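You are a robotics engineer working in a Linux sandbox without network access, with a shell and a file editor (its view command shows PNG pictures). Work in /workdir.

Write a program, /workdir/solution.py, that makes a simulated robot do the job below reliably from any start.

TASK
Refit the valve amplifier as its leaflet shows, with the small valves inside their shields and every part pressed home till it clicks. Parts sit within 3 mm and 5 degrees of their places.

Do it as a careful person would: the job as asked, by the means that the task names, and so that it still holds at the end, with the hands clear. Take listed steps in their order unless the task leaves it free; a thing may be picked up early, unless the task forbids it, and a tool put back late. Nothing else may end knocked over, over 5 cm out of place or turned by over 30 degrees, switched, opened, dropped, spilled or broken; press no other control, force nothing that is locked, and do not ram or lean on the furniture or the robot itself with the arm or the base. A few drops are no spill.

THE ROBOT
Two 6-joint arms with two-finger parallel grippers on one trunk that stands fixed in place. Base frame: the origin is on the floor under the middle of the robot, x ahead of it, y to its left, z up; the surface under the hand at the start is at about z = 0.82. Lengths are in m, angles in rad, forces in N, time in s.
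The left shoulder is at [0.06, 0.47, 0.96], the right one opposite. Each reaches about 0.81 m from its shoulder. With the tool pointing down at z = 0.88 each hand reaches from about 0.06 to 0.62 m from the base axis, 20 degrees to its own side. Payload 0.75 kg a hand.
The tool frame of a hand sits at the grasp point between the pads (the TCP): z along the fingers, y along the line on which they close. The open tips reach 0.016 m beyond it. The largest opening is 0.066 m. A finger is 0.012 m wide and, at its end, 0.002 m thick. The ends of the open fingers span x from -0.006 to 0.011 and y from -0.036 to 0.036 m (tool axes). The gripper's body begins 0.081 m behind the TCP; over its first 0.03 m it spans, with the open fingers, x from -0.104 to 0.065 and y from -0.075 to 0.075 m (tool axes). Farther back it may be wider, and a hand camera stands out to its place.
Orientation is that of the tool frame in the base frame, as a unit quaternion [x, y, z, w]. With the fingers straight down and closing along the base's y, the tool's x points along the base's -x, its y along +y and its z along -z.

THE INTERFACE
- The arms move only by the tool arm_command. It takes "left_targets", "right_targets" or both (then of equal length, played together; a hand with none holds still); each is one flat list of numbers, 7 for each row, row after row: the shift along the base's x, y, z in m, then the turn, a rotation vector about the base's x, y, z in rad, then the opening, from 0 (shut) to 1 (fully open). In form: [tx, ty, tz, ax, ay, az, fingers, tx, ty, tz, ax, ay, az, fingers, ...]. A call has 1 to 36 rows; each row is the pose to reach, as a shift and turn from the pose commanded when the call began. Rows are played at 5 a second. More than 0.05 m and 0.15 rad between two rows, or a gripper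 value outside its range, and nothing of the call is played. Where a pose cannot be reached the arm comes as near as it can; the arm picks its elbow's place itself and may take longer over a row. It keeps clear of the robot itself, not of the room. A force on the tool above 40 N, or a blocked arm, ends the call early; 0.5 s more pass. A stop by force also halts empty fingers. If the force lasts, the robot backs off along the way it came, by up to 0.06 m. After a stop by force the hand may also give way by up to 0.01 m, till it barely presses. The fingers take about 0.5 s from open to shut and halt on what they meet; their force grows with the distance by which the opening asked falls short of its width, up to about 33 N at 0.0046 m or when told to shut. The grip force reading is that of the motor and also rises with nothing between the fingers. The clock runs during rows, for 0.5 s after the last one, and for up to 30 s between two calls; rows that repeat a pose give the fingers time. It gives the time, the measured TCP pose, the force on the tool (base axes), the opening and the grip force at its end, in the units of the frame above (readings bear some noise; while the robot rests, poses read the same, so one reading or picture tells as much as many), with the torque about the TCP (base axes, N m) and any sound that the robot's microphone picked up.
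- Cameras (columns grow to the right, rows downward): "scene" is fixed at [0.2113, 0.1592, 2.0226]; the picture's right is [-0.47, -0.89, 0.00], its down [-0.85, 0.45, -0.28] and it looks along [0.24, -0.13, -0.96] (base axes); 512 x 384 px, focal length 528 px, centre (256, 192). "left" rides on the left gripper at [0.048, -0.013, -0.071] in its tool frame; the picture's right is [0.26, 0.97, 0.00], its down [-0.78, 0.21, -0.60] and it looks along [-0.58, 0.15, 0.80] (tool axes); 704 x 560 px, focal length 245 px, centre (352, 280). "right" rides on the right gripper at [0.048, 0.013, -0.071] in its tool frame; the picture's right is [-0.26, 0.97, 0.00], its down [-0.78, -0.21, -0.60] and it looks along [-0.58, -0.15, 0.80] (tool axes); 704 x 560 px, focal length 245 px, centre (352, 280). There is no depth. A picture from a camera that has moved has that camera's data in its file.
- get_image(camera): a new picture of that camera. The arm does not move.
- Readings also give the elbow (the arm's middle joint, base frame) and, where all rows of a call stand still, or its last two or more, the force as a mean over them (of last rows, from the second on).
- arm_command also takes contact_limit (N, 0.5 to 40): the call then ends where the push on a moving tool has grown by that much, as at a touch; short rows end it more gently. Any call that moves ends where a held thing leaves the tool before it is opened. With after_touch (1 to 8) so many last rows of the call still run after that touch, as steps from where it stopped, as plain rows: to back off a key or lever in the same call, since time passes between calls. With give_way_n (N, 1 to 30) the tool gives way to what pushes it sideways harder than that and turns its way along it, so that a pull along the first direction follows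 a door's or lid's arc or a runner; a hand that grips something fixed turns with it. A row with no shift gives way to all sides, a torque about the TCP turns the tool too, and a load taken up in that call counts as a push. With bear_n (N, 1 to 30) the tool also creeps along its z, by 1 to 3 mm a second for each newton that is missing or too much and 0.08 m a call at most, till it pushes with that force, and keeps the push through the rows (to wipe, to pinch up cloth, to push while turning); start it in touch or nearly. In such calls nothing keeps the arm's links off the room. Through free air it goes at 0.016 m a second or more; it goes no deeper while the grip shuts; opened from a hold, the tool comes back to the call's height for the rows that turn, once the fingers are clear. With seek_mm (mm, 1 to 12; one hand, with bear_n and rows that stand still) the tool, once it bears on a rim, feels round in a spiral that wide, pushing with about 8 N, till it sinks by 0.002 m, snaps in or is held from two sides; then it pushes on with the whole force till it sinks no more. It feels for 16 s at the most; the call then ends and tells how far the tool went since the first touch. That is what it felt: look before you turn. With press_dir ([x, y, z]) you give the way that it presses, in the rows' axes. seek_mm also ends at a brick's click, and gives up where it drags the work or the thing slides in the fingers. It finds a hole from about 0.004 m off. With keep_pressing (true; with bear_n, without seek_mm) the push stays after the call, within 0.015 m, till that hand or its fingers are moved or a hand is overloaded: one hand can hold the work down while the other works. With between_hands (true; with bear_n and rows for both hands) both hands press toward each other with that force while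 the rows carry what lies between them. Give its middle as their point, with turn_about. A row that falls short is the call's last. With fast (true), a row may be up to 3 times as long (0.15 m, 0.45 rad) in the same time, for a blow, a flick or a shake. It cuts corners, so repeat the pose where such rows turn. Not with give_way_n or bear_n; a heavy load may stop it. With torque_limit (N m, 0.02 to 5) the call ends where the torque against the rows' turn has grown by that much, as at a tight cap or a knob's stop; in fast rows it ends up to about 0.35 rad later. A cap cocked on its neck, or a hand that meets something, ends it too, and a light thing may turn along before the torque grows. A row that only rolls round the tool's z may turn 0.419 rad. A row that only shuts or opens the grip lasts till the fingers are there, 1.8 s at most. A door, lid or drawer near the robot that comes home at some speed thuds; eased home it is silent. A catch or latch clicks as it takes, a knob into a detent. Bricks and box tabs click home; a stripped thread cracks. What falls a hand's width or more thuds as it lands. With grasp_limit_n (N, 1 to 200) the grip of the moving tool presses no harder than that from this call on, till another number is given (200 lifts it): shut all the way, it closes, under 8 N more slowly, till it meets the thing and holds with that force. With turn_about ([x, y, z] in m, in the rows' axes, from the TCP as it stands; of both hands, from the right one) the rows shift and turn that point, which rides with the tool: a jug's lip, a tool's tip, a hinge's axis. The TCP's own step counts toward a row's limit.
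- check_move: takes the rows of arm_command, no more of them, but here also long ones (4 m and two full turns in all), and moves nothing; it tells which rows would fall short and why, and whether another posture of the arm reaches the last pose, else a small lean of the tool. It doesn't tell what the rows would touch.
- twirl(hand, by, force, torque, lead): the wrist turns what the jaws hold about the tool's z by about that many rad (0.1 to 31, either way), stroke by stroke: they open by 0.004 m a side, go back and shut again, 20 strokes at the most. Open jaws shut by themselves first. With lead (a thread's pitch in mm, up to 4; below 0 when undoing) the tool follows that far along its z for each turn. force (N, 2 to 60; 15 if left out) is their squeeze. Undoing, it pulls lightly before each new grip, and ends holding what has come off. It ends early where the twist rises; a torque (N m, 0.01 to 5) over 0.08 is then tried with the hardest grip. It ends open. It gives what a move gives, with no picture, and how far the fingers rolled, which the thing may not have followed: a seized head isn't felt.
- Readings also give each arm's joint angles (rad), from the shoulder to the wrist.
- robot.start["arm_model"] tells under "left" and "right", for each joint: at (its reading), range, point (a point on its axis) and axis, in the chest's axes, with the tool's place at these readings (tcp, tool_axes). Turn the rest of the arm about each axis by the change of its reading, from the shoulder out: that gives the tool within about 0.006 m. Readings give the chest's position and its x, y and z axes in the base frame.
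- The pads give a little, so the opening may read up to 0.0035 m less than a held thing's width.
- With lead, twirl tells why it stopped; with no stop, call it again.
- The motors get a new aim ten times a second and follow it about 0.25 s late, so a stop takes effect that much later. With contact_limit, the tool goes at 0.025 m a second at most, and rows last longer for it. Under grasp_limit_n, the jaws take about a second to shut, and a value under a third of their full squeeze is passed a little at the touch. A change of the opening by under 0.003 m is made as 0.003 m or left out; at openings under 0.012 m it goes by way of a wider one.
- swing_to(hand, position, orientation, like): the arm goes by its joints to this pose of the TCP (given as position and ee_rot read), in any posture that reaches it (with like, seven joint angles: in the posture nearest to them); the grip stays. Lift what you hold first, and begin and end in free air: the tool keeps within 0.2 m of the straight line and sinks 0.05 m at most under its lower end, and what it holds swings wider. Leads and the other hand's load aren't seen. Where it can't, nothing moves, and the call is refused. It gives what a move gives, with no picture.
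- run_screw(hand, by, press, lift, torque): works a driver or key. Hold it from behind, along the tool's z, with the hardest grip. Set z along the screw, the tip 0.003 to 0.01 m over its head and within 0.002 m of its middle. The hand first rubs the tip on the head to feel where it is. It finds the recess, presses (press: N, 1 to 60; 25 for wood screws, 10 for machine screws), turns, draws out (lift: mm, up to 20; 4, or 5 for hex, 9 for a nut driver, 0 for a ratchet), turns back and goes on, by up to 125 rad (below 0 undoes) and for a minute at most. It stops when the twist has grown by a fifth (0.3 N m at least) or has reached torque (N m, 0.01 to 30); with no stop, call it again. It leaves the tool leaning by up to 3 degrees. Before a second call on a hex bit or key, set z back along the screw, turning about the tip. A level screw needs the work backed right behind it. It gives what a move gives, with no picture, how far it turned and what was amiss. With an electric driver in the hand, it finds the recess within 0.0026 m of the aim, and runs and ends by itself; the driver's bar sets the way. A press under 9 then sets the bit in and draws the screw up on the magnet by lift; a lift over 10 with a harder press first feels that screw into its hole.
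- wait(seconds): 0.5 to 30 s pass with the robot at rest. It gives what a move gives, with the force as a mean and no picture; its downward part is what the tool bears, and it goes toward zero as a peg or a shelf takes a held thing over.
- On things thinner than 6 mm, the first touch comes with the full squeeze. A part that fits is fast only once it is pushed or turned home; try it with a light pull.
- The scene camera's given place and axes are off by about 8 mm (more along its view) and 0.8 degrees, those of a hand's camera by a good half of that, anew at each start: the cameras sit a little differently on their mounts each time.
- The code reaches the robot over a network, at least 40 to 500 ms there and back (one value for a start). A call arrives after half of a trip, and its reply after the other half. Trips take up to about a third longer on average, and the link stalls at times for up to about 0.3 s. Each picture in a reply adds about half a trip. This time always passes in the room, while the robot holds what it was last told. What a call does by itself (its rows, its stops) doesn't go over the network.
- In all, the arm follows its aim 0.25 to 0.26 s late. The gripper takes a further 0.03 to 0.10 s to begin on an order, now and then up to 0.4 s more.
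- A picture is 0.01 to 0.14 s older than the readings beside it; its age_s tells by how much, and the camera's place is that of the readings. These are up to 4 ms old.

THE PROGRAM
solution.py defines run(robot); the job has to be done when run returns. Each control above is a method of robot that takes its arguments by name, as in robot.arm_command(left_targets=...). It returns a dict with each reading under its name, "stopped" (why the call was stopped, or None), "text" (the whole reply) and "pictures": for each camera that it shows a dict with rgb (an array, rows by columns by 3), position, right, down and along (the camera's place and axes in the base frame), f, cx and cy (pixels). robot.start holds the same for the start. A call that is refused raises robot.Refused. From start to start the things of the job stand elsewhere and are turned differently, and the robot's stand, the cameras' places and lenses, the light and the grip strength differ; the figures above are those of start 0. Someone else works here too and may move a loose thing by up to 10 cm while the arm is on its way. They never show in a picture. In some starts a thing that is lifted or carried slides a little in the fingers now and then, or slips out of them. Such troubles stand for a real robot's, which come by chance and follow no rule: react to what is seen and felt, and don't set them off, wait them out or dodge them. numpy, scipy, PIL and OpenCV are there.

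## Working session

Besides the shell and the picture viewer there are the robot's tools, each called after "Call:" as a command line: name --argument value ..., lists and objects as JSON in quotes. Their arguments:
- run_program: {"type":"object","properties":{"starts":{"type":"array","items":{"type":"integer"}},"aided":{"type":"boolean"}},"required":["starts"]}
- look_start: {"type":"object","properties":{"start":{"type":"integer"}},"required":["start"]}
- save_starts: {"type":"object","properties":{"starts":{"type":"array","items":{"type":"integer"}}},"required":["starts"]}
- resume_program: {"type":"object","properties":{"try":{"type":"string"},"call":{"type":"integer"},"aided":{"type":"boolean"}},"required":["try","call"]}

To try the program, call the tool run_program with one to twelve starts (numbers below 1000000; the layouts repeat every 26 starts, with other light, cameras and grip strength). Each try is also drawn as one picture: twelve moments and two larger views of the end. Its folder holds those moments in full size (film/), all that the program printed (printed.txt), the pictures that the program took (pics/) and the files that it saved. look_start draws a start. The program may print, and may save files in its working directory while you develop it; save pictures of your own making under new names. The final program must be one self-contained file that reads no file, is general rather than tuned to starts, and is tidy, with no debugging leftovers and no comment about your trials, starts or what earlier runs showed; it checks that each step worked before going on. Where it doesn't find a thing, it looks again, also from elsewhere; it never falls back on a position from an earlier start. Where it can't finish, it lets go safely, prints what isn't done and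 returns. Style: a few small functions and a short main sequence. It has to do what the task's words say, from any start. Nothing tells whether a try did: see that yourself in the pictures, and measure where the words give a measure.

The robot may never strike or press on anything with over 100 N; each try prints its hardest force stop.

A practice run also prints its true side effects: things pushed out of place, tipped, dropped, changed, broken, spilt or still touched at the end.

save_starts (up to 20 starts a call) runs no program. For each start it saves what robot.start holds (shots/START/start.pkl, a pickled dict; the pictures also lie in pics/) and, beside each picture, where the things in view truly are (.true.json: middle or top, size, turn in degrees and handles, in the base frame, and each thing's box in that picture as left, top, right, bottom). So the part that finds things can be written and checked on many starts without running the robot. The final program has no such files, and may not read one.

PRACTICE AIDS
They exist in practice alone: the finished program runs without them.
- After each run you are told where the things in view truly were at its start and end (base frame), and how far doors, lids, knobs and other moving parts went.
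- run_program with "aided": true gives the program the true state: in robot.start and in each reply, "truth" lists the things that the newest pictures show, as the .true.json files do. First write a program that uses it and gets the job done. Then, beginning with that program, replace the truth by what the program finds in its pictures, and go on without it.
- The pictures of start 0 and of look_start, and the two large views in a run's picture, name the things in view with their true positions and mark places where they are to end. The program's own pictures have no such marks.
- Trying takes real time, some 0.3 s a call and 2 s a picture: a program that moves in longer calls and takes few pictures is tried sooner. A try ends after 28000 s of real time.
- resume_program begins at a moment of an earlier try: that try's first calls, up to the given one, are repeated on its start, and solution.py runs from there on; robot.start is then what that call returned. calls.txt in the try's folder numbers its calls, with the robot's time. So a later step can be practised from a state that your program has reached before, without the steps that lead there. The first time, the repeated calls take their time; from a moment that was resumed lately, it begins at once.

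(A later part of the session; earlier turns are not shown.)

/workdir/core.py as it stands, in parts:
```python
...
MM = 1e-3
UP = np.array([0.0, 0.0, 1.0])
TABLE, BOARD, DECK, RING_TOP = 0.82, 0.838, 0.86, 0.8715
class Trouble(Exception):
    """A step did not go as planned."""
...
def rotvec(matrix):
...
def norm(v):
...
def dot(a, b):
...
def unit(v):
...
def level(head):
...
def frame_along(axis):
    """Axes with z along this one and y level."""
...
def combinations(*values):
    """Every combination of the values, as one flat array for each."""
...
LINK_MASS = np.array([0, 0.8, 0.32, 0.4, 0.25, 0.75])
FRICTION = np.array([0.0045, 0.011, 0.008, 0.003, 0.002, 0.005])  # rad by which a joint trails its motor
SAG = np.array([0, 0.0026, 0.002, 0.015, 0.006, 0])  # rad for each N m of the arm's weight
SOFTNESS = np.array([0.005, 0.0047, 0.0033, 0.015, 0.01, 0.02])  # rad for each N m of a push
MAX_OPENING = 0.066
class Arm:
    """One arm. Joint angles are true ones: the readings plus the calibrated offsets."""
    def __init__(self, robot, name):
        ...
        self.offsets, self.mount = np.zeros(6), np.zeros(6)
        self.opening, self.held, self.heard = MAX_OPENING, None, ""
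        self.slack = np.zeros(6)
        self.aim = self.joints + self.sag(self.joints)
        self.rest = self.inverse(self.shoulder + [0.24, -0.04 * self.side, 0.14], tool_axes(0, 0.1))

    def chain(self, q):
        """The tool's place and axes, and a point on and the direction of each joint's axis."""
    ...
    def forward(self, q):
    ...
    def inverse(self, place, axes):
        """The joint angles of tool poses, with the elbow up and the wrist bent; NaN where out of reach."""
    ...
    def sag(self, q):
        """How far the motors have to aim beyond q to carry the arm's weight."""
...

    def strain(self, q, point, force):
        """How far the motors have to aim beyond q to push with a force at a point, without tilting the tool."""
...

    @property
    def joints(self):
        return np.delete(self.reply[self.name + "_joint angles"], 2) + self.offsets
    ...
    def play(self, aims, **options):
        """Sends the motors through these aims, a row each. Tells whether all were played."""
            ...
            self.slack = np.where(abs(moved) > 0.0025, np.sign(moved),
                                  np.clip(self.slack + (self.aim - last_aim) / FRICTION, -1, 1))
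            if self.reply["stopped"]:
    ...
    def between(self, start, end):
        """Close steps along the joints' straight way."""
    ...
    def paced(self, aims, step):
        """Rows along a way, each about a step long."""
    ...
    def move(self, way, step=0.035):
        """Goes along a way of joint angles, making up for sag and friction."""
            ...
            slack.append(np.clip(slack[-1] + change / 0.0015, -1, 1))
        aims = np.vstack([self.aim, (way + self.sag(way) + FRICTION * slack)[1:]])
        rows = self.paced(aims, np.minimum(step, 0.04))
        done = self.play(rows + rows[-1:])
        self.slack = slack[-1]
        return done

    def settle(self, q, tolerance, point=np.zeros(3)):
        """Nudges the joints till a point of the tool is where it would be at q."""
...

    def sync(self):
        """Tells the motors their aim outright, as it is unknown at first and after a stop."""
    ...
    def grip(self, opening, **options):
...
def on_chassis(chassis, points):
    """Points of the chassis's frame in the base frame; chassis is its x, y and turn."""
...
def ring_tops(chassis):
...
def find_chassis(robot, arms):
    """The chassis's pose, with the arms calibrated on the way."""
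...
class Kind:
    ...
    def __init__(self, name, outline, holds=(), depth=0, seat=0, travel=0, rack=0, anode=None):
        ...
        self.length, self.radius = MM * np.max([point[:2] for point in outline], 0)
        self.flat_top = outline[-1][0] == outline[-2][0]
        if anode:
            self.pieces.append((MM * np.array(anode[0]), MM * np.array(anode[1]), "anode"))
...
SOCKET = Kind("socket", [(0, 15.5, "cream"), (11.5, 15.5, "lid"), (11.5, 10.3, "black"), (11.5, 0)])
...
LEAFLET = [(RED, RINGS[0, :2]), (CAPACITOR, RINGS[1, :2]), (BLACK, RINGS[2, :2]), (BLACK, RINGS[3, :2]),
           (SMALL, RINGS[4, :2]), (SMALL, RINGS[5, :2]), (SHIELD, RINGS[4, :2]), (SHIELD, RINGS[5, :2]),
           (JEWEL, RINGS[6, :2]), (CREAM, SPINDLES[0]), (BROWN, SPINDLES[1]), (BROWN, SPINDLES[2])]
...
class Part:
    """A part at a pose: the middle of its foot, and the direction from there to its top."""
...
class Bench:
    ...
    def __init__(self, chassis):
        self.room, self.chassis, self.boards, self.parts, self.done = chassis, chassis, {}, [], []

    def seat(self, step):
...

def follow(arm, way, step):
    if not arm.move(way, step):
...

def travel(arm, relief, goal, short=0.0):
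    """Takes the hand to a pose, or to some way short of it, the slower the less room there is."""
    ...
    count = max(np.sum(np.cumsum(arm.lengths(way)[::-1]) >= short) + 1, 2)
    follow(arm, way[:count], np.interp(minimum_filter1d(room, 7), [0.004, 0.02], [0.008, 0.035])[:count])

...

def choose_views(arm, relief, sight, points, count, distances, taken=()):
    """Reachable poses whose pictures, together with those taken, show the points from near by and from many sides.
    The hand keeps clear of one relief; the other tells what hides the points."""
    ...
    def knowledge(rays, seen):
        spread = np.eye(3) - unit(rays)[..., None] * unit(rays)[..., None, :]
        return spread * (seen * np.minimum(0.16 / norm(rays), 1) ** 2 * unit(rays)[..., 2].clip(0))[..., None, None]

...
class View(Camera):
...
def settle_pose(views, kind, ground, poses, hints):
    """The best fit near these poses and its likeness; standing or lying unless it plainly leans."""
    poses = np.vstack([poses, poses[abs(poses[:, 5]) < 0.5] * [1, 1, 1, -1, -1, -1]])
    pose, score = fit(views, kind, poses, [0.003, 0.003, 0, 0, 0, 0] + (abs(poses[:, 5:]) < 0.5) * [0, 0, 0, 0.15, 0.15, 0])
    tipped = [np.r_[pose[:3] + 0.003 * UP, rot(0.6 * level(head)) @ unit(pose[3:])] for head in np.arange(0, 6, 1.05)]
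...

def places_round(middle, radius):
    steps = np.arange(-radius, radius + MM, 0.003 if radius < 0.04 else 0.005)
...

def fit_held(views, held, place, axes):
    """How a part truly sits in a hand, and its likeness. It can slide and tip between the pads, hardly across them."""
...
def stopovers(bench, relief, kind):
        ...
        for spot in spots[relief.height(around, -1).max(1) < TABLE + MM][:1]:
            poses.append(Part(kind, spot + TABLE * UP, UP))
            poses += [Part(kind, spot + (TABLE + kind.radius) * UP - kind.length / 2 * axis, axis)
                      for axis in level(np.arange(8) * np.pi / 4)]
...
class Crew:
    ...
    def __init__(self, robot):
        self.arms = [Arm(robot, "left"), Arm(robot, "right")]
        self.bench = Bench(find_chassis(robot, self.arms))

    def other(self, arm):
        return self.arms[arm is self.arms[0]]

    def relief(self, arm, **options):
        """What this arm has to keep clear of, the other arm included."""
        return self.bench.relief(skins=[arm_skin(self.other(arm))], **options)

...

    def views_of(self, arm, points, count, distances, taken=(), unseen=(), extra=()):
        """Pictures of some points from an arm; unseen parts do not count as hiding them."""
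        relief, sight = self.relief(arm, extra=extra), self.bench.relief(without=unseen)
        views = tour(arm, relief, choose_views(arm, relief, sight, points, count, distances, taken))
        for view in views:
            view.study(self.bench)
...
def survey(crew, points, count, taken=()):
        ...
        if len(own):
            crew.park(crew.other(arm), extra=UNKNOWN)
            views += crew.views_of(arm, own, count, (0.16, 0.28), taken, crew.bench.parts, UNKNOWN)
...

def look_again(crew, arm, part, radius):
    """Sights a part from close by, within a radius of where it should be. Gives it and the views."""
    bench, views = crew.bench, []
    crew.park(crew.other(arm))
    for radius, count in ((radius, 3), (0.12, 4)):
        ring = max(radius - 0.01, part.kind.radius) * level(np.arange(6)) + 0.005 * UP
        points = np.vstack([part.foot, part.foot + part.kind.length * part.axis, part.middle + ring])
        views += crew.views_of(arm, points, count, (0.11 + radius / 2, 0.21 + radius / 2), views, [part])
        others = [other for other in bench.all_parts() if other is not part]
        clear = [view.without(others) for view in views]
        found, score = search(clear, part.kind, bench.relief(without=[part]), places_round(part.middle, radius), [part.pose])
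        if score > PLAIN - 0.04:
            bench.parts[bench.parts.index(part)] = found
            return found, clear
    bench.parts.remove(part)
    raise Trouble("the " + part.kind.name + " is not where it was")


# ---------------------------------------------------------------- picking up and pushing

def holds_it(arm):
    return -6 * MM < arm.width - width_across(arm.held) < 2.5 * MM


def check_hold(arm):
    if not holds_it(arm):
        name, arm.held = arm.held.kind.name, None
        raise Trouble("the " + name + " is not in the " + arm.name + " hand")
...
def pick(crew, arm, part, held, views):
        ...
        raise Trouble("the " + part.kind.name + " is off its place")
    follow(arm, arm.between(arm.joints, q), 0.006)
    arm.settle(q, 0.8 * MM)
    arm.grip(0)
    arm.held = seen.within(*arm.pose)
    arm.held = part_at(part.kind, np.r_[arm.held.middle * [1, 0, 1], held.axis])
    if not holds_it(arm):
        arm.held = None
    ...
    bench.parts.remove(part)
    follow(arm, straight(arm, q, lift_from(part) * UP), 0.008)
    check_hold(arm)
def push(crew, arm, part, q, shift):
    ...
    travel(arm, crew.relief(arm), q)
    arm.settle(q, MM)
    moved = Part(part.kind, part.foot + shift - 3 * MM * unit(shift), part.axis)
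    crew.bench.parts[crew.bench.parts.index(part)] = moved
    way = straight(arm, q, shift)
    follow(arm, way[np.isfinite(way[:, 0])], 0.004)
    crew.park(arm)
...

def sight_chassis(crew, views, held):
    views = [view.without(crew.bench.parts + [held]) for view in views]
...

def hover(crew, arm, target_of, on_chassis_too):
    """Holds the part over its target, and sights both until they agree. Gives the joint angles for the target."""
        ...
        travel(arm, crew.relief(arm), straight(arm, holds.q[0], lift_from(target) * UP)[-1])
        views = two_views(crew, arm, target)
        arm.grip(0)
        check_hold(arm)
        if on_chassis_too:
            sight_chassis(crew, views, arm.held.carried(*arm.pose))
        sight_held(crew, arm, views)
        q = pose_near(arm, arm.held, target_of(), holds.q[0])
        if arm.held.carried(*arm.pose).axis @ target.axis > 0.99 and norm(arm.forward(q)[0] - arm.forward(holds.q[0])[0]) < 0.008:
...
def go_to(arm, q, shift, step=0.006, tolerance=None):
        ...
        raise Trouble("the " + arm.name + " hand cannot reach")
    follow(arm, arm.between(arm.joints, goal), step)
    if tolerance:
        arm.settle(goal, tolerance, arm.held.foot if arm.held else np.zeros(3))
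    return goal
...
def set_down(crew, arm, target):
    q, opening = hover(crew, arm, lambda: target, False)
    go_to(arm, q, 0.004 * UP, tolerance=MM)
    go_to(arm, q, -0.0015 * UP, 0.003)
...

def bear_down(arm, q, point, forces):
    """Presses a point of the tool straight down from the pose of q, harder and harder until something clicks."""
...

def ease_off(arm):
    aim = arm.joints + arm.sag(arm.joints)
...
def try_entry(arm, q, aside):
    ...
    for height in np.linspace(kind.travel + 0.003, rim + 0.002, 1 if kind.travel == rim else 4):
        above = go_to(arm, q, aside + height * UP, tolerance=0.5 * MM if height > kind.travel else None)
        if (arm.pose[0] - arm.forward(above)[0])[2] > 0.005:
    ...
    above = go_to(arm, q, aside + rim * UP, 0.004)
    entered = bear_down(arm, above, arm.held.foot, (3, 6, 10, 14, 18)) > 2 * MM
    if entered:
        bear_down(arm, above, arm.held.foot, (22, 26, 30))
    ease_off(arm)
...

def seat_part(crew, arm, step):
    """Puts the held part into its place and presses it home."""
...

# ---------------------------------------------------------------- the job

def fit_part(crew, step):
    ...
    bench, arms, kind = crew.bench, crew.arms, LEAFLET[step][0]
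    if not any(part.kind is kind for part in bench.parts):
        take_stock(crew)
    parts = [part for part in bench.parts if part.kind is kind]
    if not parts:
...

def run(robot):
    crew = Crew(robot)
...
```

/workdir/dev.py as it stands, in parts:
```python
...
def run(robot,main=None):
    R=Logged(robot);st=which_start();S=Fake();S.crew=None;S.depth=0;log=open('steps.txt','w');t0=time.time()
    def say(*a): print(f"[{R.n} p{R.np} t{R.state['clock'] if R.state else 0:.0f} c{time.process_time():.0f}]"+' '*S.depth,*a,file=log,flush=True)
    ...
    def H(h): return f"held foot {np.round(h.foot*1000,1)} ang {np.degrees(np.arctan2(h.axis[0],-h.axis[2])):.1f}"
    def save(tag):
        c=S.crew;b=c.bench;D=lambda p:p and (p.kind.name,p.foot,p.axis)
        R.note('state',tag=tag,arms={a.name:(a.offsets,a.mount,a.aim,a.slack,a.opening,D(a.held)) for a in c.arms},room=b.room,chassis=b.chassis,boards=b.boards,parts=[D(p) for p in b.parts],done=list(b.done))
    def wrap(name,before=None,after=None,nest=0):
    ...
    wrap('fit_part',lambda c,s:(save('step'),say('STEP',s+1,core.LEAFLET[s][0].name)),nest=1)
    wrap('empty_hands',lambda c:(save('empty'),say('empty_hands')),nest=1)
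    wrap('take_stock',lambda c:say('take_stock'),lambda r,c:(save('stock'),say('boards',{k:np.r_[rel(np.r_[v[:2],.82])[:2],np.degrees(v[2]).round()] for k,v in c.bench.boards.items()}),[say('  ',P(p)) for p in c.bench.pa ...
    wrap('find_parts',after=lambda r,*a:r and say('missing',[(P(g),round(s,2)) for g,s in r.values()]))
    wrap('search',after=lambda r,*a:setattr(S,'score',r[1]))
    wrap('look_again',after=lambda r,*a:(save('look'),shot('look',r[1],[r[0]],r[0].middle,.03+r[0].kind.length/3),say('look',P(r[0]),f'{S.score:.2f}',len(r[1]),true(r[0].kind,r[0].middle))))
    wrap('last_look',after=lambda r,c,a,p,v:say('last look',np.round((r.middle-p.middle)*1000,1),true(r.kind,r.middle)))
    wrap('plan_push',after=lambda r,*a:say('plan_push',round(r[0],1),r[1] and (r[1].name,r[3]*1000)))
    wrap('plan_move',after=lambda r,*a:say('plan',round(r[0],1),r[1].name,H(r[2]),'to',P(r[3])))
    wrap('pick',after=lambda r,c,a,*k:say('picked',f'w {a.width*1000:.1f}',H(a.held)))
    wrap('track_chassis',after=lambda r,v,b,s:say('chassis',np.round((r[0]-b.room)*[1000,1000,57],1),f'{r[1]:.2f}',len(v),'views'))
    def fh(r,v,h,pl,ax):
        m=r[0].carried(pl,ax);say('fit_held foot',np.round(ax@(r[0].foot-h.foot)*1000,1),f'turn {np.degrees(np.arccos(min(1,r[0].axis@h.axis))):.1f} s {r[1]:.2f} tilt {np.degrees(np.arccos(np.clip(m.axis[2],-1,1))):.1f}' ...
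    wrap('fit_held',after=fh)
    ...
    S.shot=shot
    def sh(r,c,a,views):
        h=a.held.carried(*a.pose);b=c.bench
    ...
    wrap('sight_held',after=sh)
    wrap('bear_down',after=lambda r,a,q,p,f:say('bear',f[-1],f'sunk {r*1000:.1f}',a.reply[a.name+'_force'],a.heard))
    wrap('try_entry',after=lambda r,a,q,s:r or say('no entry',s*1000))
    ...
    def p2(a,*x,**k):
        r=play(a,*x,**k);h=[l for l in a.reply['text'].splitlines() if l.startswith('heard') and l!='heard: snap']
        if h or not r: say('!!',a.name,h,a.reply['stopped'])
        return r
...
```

View /workdir/v/a.png

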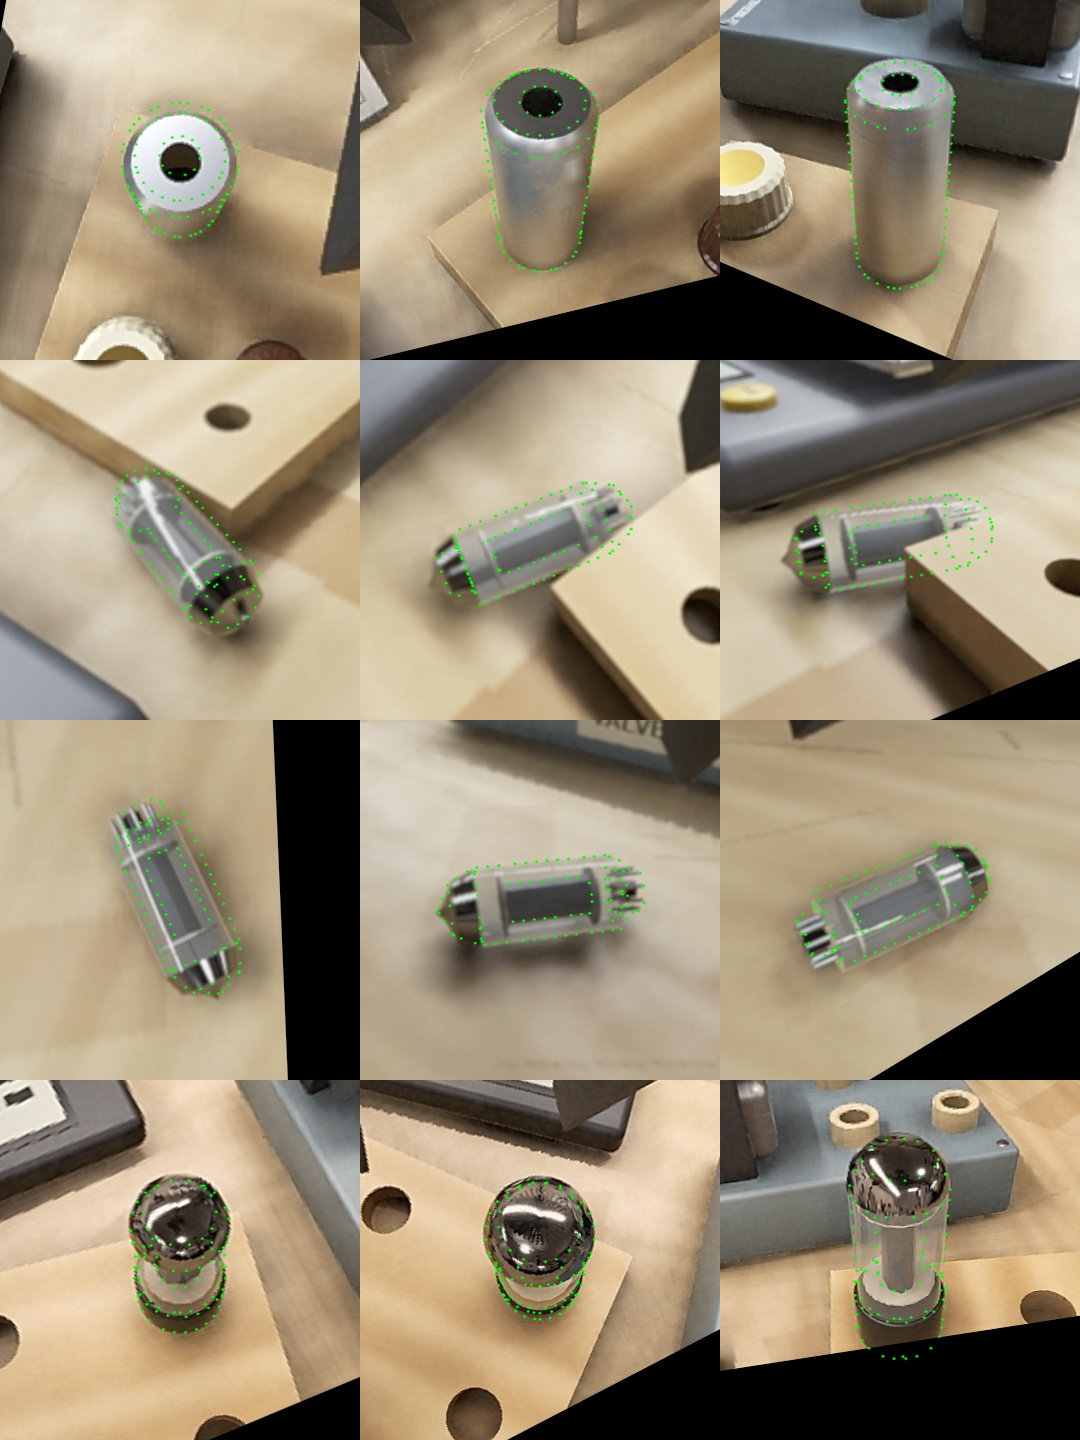

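```bash
cd /workdir; python - <<'E'
def sub(p,*pairs):
    s=open(p).read()
    for a,b in pairs:
        if isinstance(a,tuple):
            i=s.index(a[0]);j=s.index(a[1],i) if a[1] else len(s);s=s[:i]+b+s[j:]
        else:
            assert s.count(a)==1,(p,a,s.count(a));s=s.replace(a,b)
    open(p,'w').write(s)
open('/workdir/edit.py','w').write('''def sub(p,*pairs):
    p='/workdir/'+p;s=open(p).read()
    for a,b in pairs:
        if isinstance(a,tuple):
            i=s.index(a[0]);j=s.index(a[1],i) if a[1] else len(s);s=s[:i]+b+s[j:]
        else:
            assert s.count(a)==1,(p,a,s.count(a));s=s.replace(a,b)
    open(p,'w').write(s)
''')
sub('src/b_arm.py',
("FRICTION = np.array([0.0045, 0.011, 0.008, 0.003, 0.002, 0.005])  # rad by which a joint trails its motor\n",
 "FRICTION = np.array([0.004, 0.003, 0.0065, 0.0015, 0.001, 0.004])  # rad by which a joint trails its motor\n"
 "LOAD_FRICTION = np.array([0, 0.42, 0, 0, 0, 0])  # and more of it, as a share of the joint's sag\n"),
("        self.opening, self.held, self.heard = MAX_OPENING, None, \"\"\n","        self.opening, self.held, self.heard, self.partner = MAX_OPENING, None, \"\", None\n"),
("    def strain(self","""    def friction(self, q):
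        return FRICTION + LOAD_FRICTION * abs(self.sag(q))

    def strain(self"""),
("(self.aim - last_aim) / FRICTION","(self.aim - last_aim) / self.friction(before)"),
("""                self.aim = self.joints + self.sag(self.joints)
                return False
""","""                self.stop, self.partner.reply = self.reply["stopped"], self.reply
                self.sync()
                self.partner.sync()
                return False
"""),
("self.slack = np.zeros(6)\n        self.aim","self.slack, self.stop = np.zeros(6), None\n        self.aim"),
("way + self.sag(way) + FRICTION * slack","way + self.sag(way) + self.friction(way) * slack"),
("""        done = self.play(rows + rows[-1:])
        self.slack = slack[-1]
        return done
""","""        if not self.play(rows + rows[-1:]):
            raise Trouble("the " + self.name + " arm was " + self.stop)
        self.slack = slack[-1]
"""),
(("    def settle(","    def sync("),'''    def settle(self, q, tolerance, point=np.zeros(3), weights=np.ones(3)):
        """Nudges the joints till a point of the tool is where it would be at q. The big joints have much
        friction, so they are spared where the wrist can do it."""
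        place, axes = self.forward(q)
        for _ in range(6):
            (now_place, now_axes), joints = self.pose, self.joints
            _, _, points, directions = self.chain(joints)
            now, lag = now_place + now_axes @ point, self.aim - joints - self.sag(joints)
            miss = np.r_[weights * (place + axes @ point - now), 0.035 * rotvec(axes @ now_axes.T)]
            if norm(miss) < tolerance:
                break
            effects, options = np.c_[weights * np.cross(directions, now - points), 0.035 * directions], []
            for used in itertools.product(*[(0, 1)] * 3, *[(1,)] * 3):
                change = used * np.linalg.lstsq(effects.T * used, miss, rcond=0.01)[0]
                take_up = np.sign(change) * np.maximum(0.9 * self.friction(joints) - np.sign(change) * lag, 0)
                cost = norm(miss - change @ effects) + 0.025 * abs(take_up[:3]).sum() + 0.1 * MM * sum(used)
                options.append((cost, 0.85 * change.clip(-0.03, 0.03) + take_up))
            self.play([self.aim + min(options, key=lambda option: option[0])[1]] * 2)

'''))
sub('src/d_world.py',
(("def follow(","def travel("),""),
("    follow(arm, way[:count], np.interp(minimum_filter1d(room, 7), [0.004, 0.02], [0.008, 0.035])[:count])",
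 "    steps = np.interp(minimum_filter1d(room, 7), [0.004, 0.02], [0.008, 0.024 if arm.held else 0.035])\n    arm.move(way[:count], steps[:count])"),
("        self.flat_top = outline[-1][0] == outline[-2][0]\n",
 "        self.flat_top, self.stands = outline[-1][0] == outline[-2][0], not rack\n"
 "        bulks = [((a[0] + b[0]) / 2, (b[0] - a[0]) * (a[1] + b[1]) ** 2) for a, b, _ in self.pieces]\n"
 "        self.bulk = np.average([height for height, _ in bulks], weights=[size for _, size in bulks])\n"),
("    @property\n    def middle(self):",'''    def turned_over(self):
        """End for end, with its bulk in the same place."""
        return Part(self.kind, self.foot + 2 * self.kind.bulk * self.axis, -self.axis)

    @property
    def middle(self):'''))
sub('src/e_view.py',
("distances, taken=()):\n    \"\"\"Reachable","distances, taken=(), facing=UP):\n    \"\"\"Reachable"),
("unit(rays)[..., 2].clip(0))","dot(unit(rays), facing).clip(0))"))
sub('src/h_plan.py',("            poses.append(Part(kind, spot + TABLE * UP, UP))\n","            poses += [Part(kind, spot + TABLE * UP, UP)] * kind.stands\n"))
sub('src/g_find.py',
("    poses = np.vstack([poses, poses[abs(poses[:, 5]) < 0.5] * [1, 1, 1, -1, -1, -1]])\n",
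 "    poses = np.vstack([poses, *[part_at(kind, pose).turned_over().pose for pose in poses if abs(pose[5]) < 0.5]])\n"),
("def places_round(",'''def weight_of_evidence(views, part):
    """All that speaks for a part, with each view free to be a little off."""
    steps, total = MM * np.arange(-2, 2.1, 0.5), 0
    area_once, length_once = (np.mean(values) for values in appearance(part.kind)[3:])
    for view in views:
        middles = part.middle + np.array(combinations(steps, steps, [0])).T @ frame_along(unit(view.place - part.middle)).T
        colour, edge, _, length = evidence(view, part.kind, middles, np.tile(part.axis, (len(middles), 1)))
        total += np.max(0.35 * colour / area_once + 1.17 * (edge - 0.1 * length) / length_once)
    return total


def right_way_round(views, part):
    """The part or the same end for end, whichever the views bear out, and by what margin."""
    standing = abs(part.axis[2]) > 0.999
    if standing and not part.kind.flat_top:
        return part, np.inf
    spreads = [0.002, 0.002, 0] + [0.03 * (not standing)] * 2 + [0]
    other = part_at(part.kind, part.pose * [1, 1, 1, -1, -1, -1]) if standing else part.turned_over()
    ways = [part_at(part.kind, fit(views, part.kind, way.pose[None], spreads)[0]) for way in (part, other)]
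    margin = weight_of_evidence(views, ways[0]) - weight_of_evidence(views, ways[1])
    return ways[int(margin < 0)], abs(margin)


def places_round('''),
("def fit_held(",'''def aligned(view, bench, spot):
    """The view shifted so that it shows the chassis where it is known to be, above all near a spot."""
    across = frame_along(unit(view.place - spot))[:, :2].T
    marks = [(kind, on_chassis(bench.chassis, middle)) for kind, middle in bench.landmarks()]

    def score(shifts):
        sums = sum(support([view], kind, np.c_[middle + shifts @ across, np.tile(UP, (len(shifts), 1))], False)
                   / (1 + (norm((middle - spot)[:2]) / 0.07) ** 2) for kind, middle in marks)
        return rating(sums, SOCKET, False) - 0.01 * norm(shifts / 0.002) ** 2

    shifted = copy.copy(view)
    shifted.place = view.place - climb(score, np.zeros((1, 2)), 0.0015, 5, 96)[0] @ across
    return shifted


def fit_held('''))
sub('src/i_act.py',
("        self.bench = Bench(find_chassis(robot, self.arms))\n\n    def other(self, arm):\n        return self.arms[arm is self.arms[0]]\n",
 "        self.arms[0].partner, self.arms[1].partner = self.arms[::-1]\n        self.bench = Bench(find_chassis(robot, self.arms))\n"),
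("self.other(arm)","arm.partner"),
("taken=(), unseen=(), extra=()):","taken=(), unseen=(), extra=(), facing=UP):"),
("count, distances, taken))\n        for view","count, distances, taken, facing))\n        for view"),
(("def look_again(","# ---------------------------------------------------------------- picking"),'''def look_again(crew, arm, part, radius):
    """Sights a part from close by, within a radius of where it should be. Gives it and the views."""
    bench, views = crew.bench, []
    others = [other for other in bench.all_parts() if other is not part]
    ring = part.middle + max(radius - 0.01, part.kind.radius) * level(np.arange(6)) + 0.005 * UP
    points = np.vstack([part.foot, part.foot + part.kind.length * part.axis, ring])
    crew.park(arm.partner)
    for _ in range(2):
        views += [view.without(others) for view in
                  crew.views_of(arm, points, 3, (0.11 + radius / 2, 0.21 + radius / 2), views, [part])]
        found, score = search(views, part.kind, bench.relief(without=[part]), places_round(part.middle, radius), [part.pose])
        if score > PLAIN - 0.04:
            break
    else:
        raise Trouble("the " + part.kind.name + " is not where it was")
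    for extra_looks in range(3):
        found, margin = right_way_round(views, found)
        bench.parts[bench.parts.index(part)] = part = found
        if margin > 0.25 or extra_looks == 2:
            return part, views
        outward = np.array([-part.axis, part.axis])
        ends = part.middle + outward * (part.kind.length / 2 + 0.002)
        views += [view.without(others) for view in
                  crew.views_of(arm, ends, 2, (0.11, 0.2), views, [part], facing=unit(outward + 0.2 * UP))]


'''),
("""    follow(arm, arm.between(arm.joints, q), 0.006)
    arm.settle(q, 0.8 * MM)""","""    arm.move(arm.between(arm.joints, q), 0.006)
    arm.settle(q, 1.2 * MM)"""),
("    follow(arm, straight(arm, q, lift_from(part) * UP), 0.008)","    arm.move(straight(arm, q, lift_from(part) * UP), 0.008)"),
("    follow(arm, way[np.isfinite(way[:, 0])], 0.004)","    arm.move(way[np.isfinite(way[:, 0])], 0.004)"),
("    arm.settle(q, MM)\n    moved","    arm.settle(q, 1.5 * MM)\n    moved"),
(("def sight_chassis(","def hover("),'''def sight_chassis(crew, views, arm):
    """Notes where the chassis is if it has moved; where the views do not show it, this arm looks for it."""
    bench = crew.bench
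    pose, score = track_chassis(views, bench, 0)
    if score < 0.07:
        views = views + crew.views_of(arm, ring_tops(bench.chassis), 3, (0.2, 0.32), views)
        pose, score = track_chassis(views, bench, 0.12)
    if score < 0.07:
        raise Trouble("the chassis is not to be seen")
    if norm(ring_tops(pose) - ring_tops(bench.chassis)).max() > 3 * MM:
        bench.chassis = pose


def sight_held(crew, arm, target, at_chassis):
    """Finds how the held part sits in the hand, as seen against the chassis where it is over that."""
    bench, views = crew.bench, two_views(crew, arm, target)
    if at_chassis:
        behind = [view.without(bench.parts + [arm.held.carried(*arm.pose)]) for view in views]
        sight_chassis(crew, behind, arm.partner)
        for view, bare in zip(views, behind):
            view.place = aligned(bare, bench, target.foot).place
    arm.held, _ = fit_held([view.without(bench.all_parts()) for view in views], arm.held, *arm.pose)


'''),
("def hover(crew, arm, target_of, on_chassis_too):","def hover(crew, arm, target_of, at_chassis):"),
("""        views = two_views(crew, arm, target)
        arm.grip(0)
        check_hold(arm)
        if on_chassis_too:
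            sight_chassis(crew, views, arm.held.carried(*arm.pose))
        sight_held(crew, arm, views)
""","""        arm.grip(0)
        check_hold(arm)
        sight_held(crew, arm, target, at_chassis)
"""),
("    follow(arm, arm.between(arm.joints, goal), step)","    arm.move(arm.between(arm.joints, goal), step)"),
("arm.held.foot if arm.held else np.zeros(3))","arm.held.foot, np.array([1, 1, 0.4]))"),
("go_to(arm, q, 0.004 * UP, tolerance=MM)","go_to(arm, q, 0.004 * UP, tolerance=1.5 * MM)"),
(("def bear_down(","def ease_off("),'''def bear_down(arm, q, point, forces, deepest):
    """Presses a point of the tool straight down from the pose of q, harder and harder until something clicks.
    Gives how far it sank."""
    place, axes = arm.forward(q)
    for force in (*forces, None):
        sunk = (place + axes @ point - placed(point[None], *arm.pose)[0])[2]
        q = arm.inverse(place - max(sunk, 0) * UP, axes)
        if force is None or "snap" in arm.heard or sunk > deepest or not np.isfinite(q[0]):
            break
        aim = q + arm.sag(q) + arm.strain(q, place + axes @ point, -force * UP) + arm.friction(q) * [0, 0.8, 0, 0, 0, 0]
        if not arm.play(arm.paced(np.array([arm.aim, aim]), 0.006)):
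            break
    return sunk


'''),
("tolerance=0.5 * MM if","tolerance=0.8 * MM if"),
("(3, 6, 10, 14, 18)) > 2 * MM","(3, 6, 10, 14, 18), rim + 0.015) > 1.5 * MM"),
("(22, 26, 30))","(22, 26, 30), rim + 0.015)"),
("    arm.settle(q, MM)\n    arm.heard = \"\"\n    bear_down(arm, go_to(arm, q, -0.006 * UP), PAD_MIDDLE + 0.016 * UP, (3, 6, 10, 14, 18, 22, 26, 30, 33))",
 "    arm.settle(q, 1.2 * MM)\n    arm.heard = \"\"\n    bear_down(arm, go_to(arm, q, -0.006 * UP), PAD_MIDDLE + 0.016 * UP, (3, 6, 10, 14, 18, 22, 26, 30, 33), 0.012)"),
(("def seat_part(","# ---------------------------------------------------------------- the job"),'''def stands_in_seat(crew, arm, step):
    """Whether the held part is seen to be well into its place."""
    seat = crew.bench.seat(step)
    views = [view.without(crew.bench.parts) for view in two_views(crew, arm, seat)]
    poses = seat.pose + np.outer([0, 0.004, 0.008, 0.012], np.r_[UP, 0, 0, 0])
    pose, score = fit(views, seat.kind, poses, [0.0015, 0.0015, 0.003, 0.03, 0.03, 0])
    gap = part_at(seat.kind, pose).foot - seat.foot
    return score > 0.08 and norm(gap[:2]) < 0.004 and gap[2] < min(seat.kind.travel - 0.003, 0.008)


def seat_part(crew, arm, step):
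    """Puts the held part into its place and presses it home."""
    bench, kind = crew.bench, arm.held.kind
    for aside in (np.zeros(3), np.zeros(3), *(1.8 * MM * level(np.arange(5) * 2.513))):
        q, opening = hover(crew, arm, lambda: bench.seat(step), True)
        arm.heard = ""
        if try_entry(arm, q, aside) and ("snap" in arm.heard or stands_in_seat(crew, arm, step)):
            clicked = "snap" in arm.heard
            bench.done.append(step)
            let_go(crew, arm, opening)
            crew.park(arm.partner)
            if not (clicked or press_on_top(crew, step) or press_on_top(crew, step)):
                bench.silent.append(step)
                raise Trouble("the " + kind.name + " did not click")
            return
        go_to(arm, q, aside + (kind.travel + 0.004) * UP)
    raise Trouble("the " + kind.name + " does not go in")


def inspect(crew):
    """Looks over the chassis, and strikes off the steps whose parts are not in their places."""
    bench = crew.bench
    points = np.array([on_chassis(bench.chassis, middle) + kind.length / 2 * UP for kind, middle in bench.landmarks()])
    views = survey(crew, points, 3)
    sight_chassis(crew, views, crew.arms[0])
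    for step in sorted(bench.done, reverse=True):
        covered = any(later > step and np.all(LEAFLET[later][1] == LEAFLET[step][1]) for later in bench.done)
        if not covered and not is_seated(views, bench, step):
            bench.done.remove(step)


'''),
("    if not any(part.kind is kind for part in bench.parts):\n        take_stock(crew)\n",""),
(("def run(robot):",None),'''def steps_left(bench):
    return [step for step in range(len(LEAFLET)) if step not in bench.done]


def work(crew):
    """Does the steps that are left, from a fresh look at everything."""
    if crew.bench.done:
        inspect(crew)
    while steps_left(crew.bench):
        take_stock(crew)
        for step in steps_left(crew.bench):
            fit_part(crew, step)
        inspect(crew)


def run(robot):
    crew = Crew(robot)
    for _ in range(10):
        try:
            empty_hands(crew)
            work(crew)
            break
        except (Trouble, robot.Refused) as trouble:
            print("Trouble:", trouble)
    empty_hands(crew)
    for step in steps_left(crew.bench):
        print("Not done: step", step + 1, "-", LEAFLET[step][0].name)
'''))
s=open('src/i_act.py').read().replace("crew.other(arm)","arm.partner");open('src/i_act.py','w').write(s)
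sub('src/d_world.py',("        self.room, self.chassis, self.boards, self.parts, self.done = chassis, chassis, {}, [], []\n",
"        self.room, self.chassis, self.boards, self.parts = chassis, chassis, {}, []\n        self.done, self.silent = [], []  # the steps whose parts are in place, and those that gave no click\n"))
sub('src/g_find.py',("def aligned(",'''def is_seated(views, bench, step):
    """Whether the views show the part of a step at its place rather than what would be there without it."""
    seat, bare = bench.seat(step), copy.copy(bench)
    bare.done = [other for other in bench.done if other != step]
    kind, middle = min(bare.landmarks(), key=lambda mark: norm(mark[1][:2] - LEAFLET[step][1]))
    views = [view.without([part for part in bare.all_parts() if norm((part.foot - seat.foot)[:2]) > 0.01]) for view in views]
    there, gone = (fit(views, part.kind, part.pose[None], [0.001, 0.001, 0, 0, 0, 0])[1]
                   for part in (seat, part_at(kind, np.r_[on_chassis(bench.chassis, middle), UP])))
    return there > min(gone, 0.15) - 0.03


def aligned('''))
sub('dev.py',
(("    def sh(r,c,a,views):","    wrap('bear_down'"),'''    def sh(r,c,a,t,at):
        h=a.held.carried(*a.pose);b=c.bench
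        marks=[core.Part(k,core.on_chassis(b.chassis,[*m[:2],k.seat]),UP) for k,m in b.landmarks()]
        shot('held',S.hv,[h]+marks,h.foot+h.axis*min(.02,h.kind.length/2),.055)
        R.note('hover',arm=a.name,pose=a.pose,held=(h.kind.name,a.held.foot,a.held.axis),chassis=b.chassis,at=at,target=(t.kind.name,t.foot,t.axis))
    wrap('sight_held',after=sh)
    wrap('aligned',after=lambda r,v,*a:S.al.append(np.round((r.place-v.place)*1000,1)))
    wrap('right_way_round',after=lambda r,v,p:S.way.append(f"{r[1]*np.sign(r[0].axis@p.axis):.2f}"))
    wrap('stands_in_seat',after=lambda r,*a:say('stands_in_seat',r))
    wrap('fit',after=lambda r,*a:S.fits.append(round(float(r[1]),2)))
    wrap('is_seated',after=lambda r,v,b,s:S.seated.append(f"{s+1}:{S.fits[-2]}/{S.fits[-1]}"+'' if r else f"{s+1}:GONE {S.fits[-2]}/{S.fits[-1]}"))
    wrap('inspect',lambda c:S.seated.clear(),lambda r,c:say('inspect',*S.seated))
    settle=core.Arm.settle
    def s2(a,q,tol,point=np.zeros(3),w=np.ones(3)):
        n=R.n;settle(a,q,tol,point,w);p,A=a.forward(q);p2,A2=a.pose;m=(p2+A2@point-p-A@point)*1000
        S.miss=f"settle {R.n-n}x {np.round(m,1)} {np.degrees(norm(core.rotvec(A@A2.T))):.1f}d"
    core.Arm.settle=s2
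'''),
("S.crew=None;","S.crew=None;S.al=[];S.way=[];S.fits=[];S.seated=[];S.miss='';"),
("m=r[0].carried(pl,ax);say('fit_held foot'","S.hv=v;m=r[0].carried(pl,ax);say('held',*S.al"),
("'nominal'+true(h.kind,h.carried(pl,ax).middle)[4:-11])","S.ch);S.al.clear();S.ch=''"),
("    def fh(","    S.ch=''\n    def fh("),
("wrap('track_chassis',after=lambda r,v,b,s:say('chassis',np.round((r[0]-b.room)*[1000,1000,57],1),f'{r[1]:.2f}',len(v),'views'))",
 "wrap('track_chassis',after=lambda r,v,b,s:setattr(S,'ch',S.ch+f'ch {np.round((r[0]-b.room)*[1000,1000,57],1)} {r[1]:.2f} '))"),
("lambda r,a,q,p,f:say('bear',f[-1],f'sunk {r*1000:.1f}',a.reply[a.name+'_force'],a.heard))","lambda r,a,q,p,f,d:(f[0]==3 or R.n>S.nb) and (say('bear',f[-1],f'sunk {r*1000:.1f}',a.reply[a.name+'_force'],a.heard,S.miss*(f[0]==3)),setattr(S,'nb',R.n)))"),
("f'w {a.width*1000:.1f}',H(a.held))","f'w {a.width*1000:.1f}',H(a.held),S.miss,S.ll)"),
("say('last look',np.round((r.middle-p.middle)*1000,1),true(r.kind,r.middle))","setattr(S,'ll',f'last {np.round((r.middle-p.middle)*1000,1)}')"),
("(save('look'),shot(","(save('look',part=(r[0].kind.name,r[0].foot,r[0].axis),count=len(r[1])),shot("),
("len(r[1]),true(r[0].kind,r[0].middle))))","len(r[1]),'way',*S.way,true(r[0].kind,r[0].middle)),S.way.clear()))"),
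("def save(tag):","def save(tag,**k):"),("R.note('state',tag=tag,","R.note('state',tag=tag,**k,"),
("""h=[l for l in a.reply['text'].splitlines() if l.startswith('heard') and l!='heard: snap']
        if h or not r: say('!!',a.name,h,a.reply['stopped'])""","""h=a.heard[len(old):].replace('heard: snap','')
        if h or not r: say('!!',a.name,h,(not r) and a.stop[:90])"""),
("r=play(a,*x,**k);","old=a.heard;r=play(a,*x,**k);"),
("wrap('empty_hands',lambda c:(save('empty'),say('empty_hands')),nest=1)","wrap('empty_hands',lambda c:save('empty'),nest=1)"),
("[say('  ',P(p)) for p in c.bench.parts]","say('; '.join(P(p).replace(' tilt 0 head 0','').replace('-based valve','') for p in c.bench.parts))"),
)
E
python build.py; python -c "import core, dev"; grep -n "follow(\|\.other(" core.py; python -m pyflakes core.py 2>/dev/null
```

```text
(no output)
```

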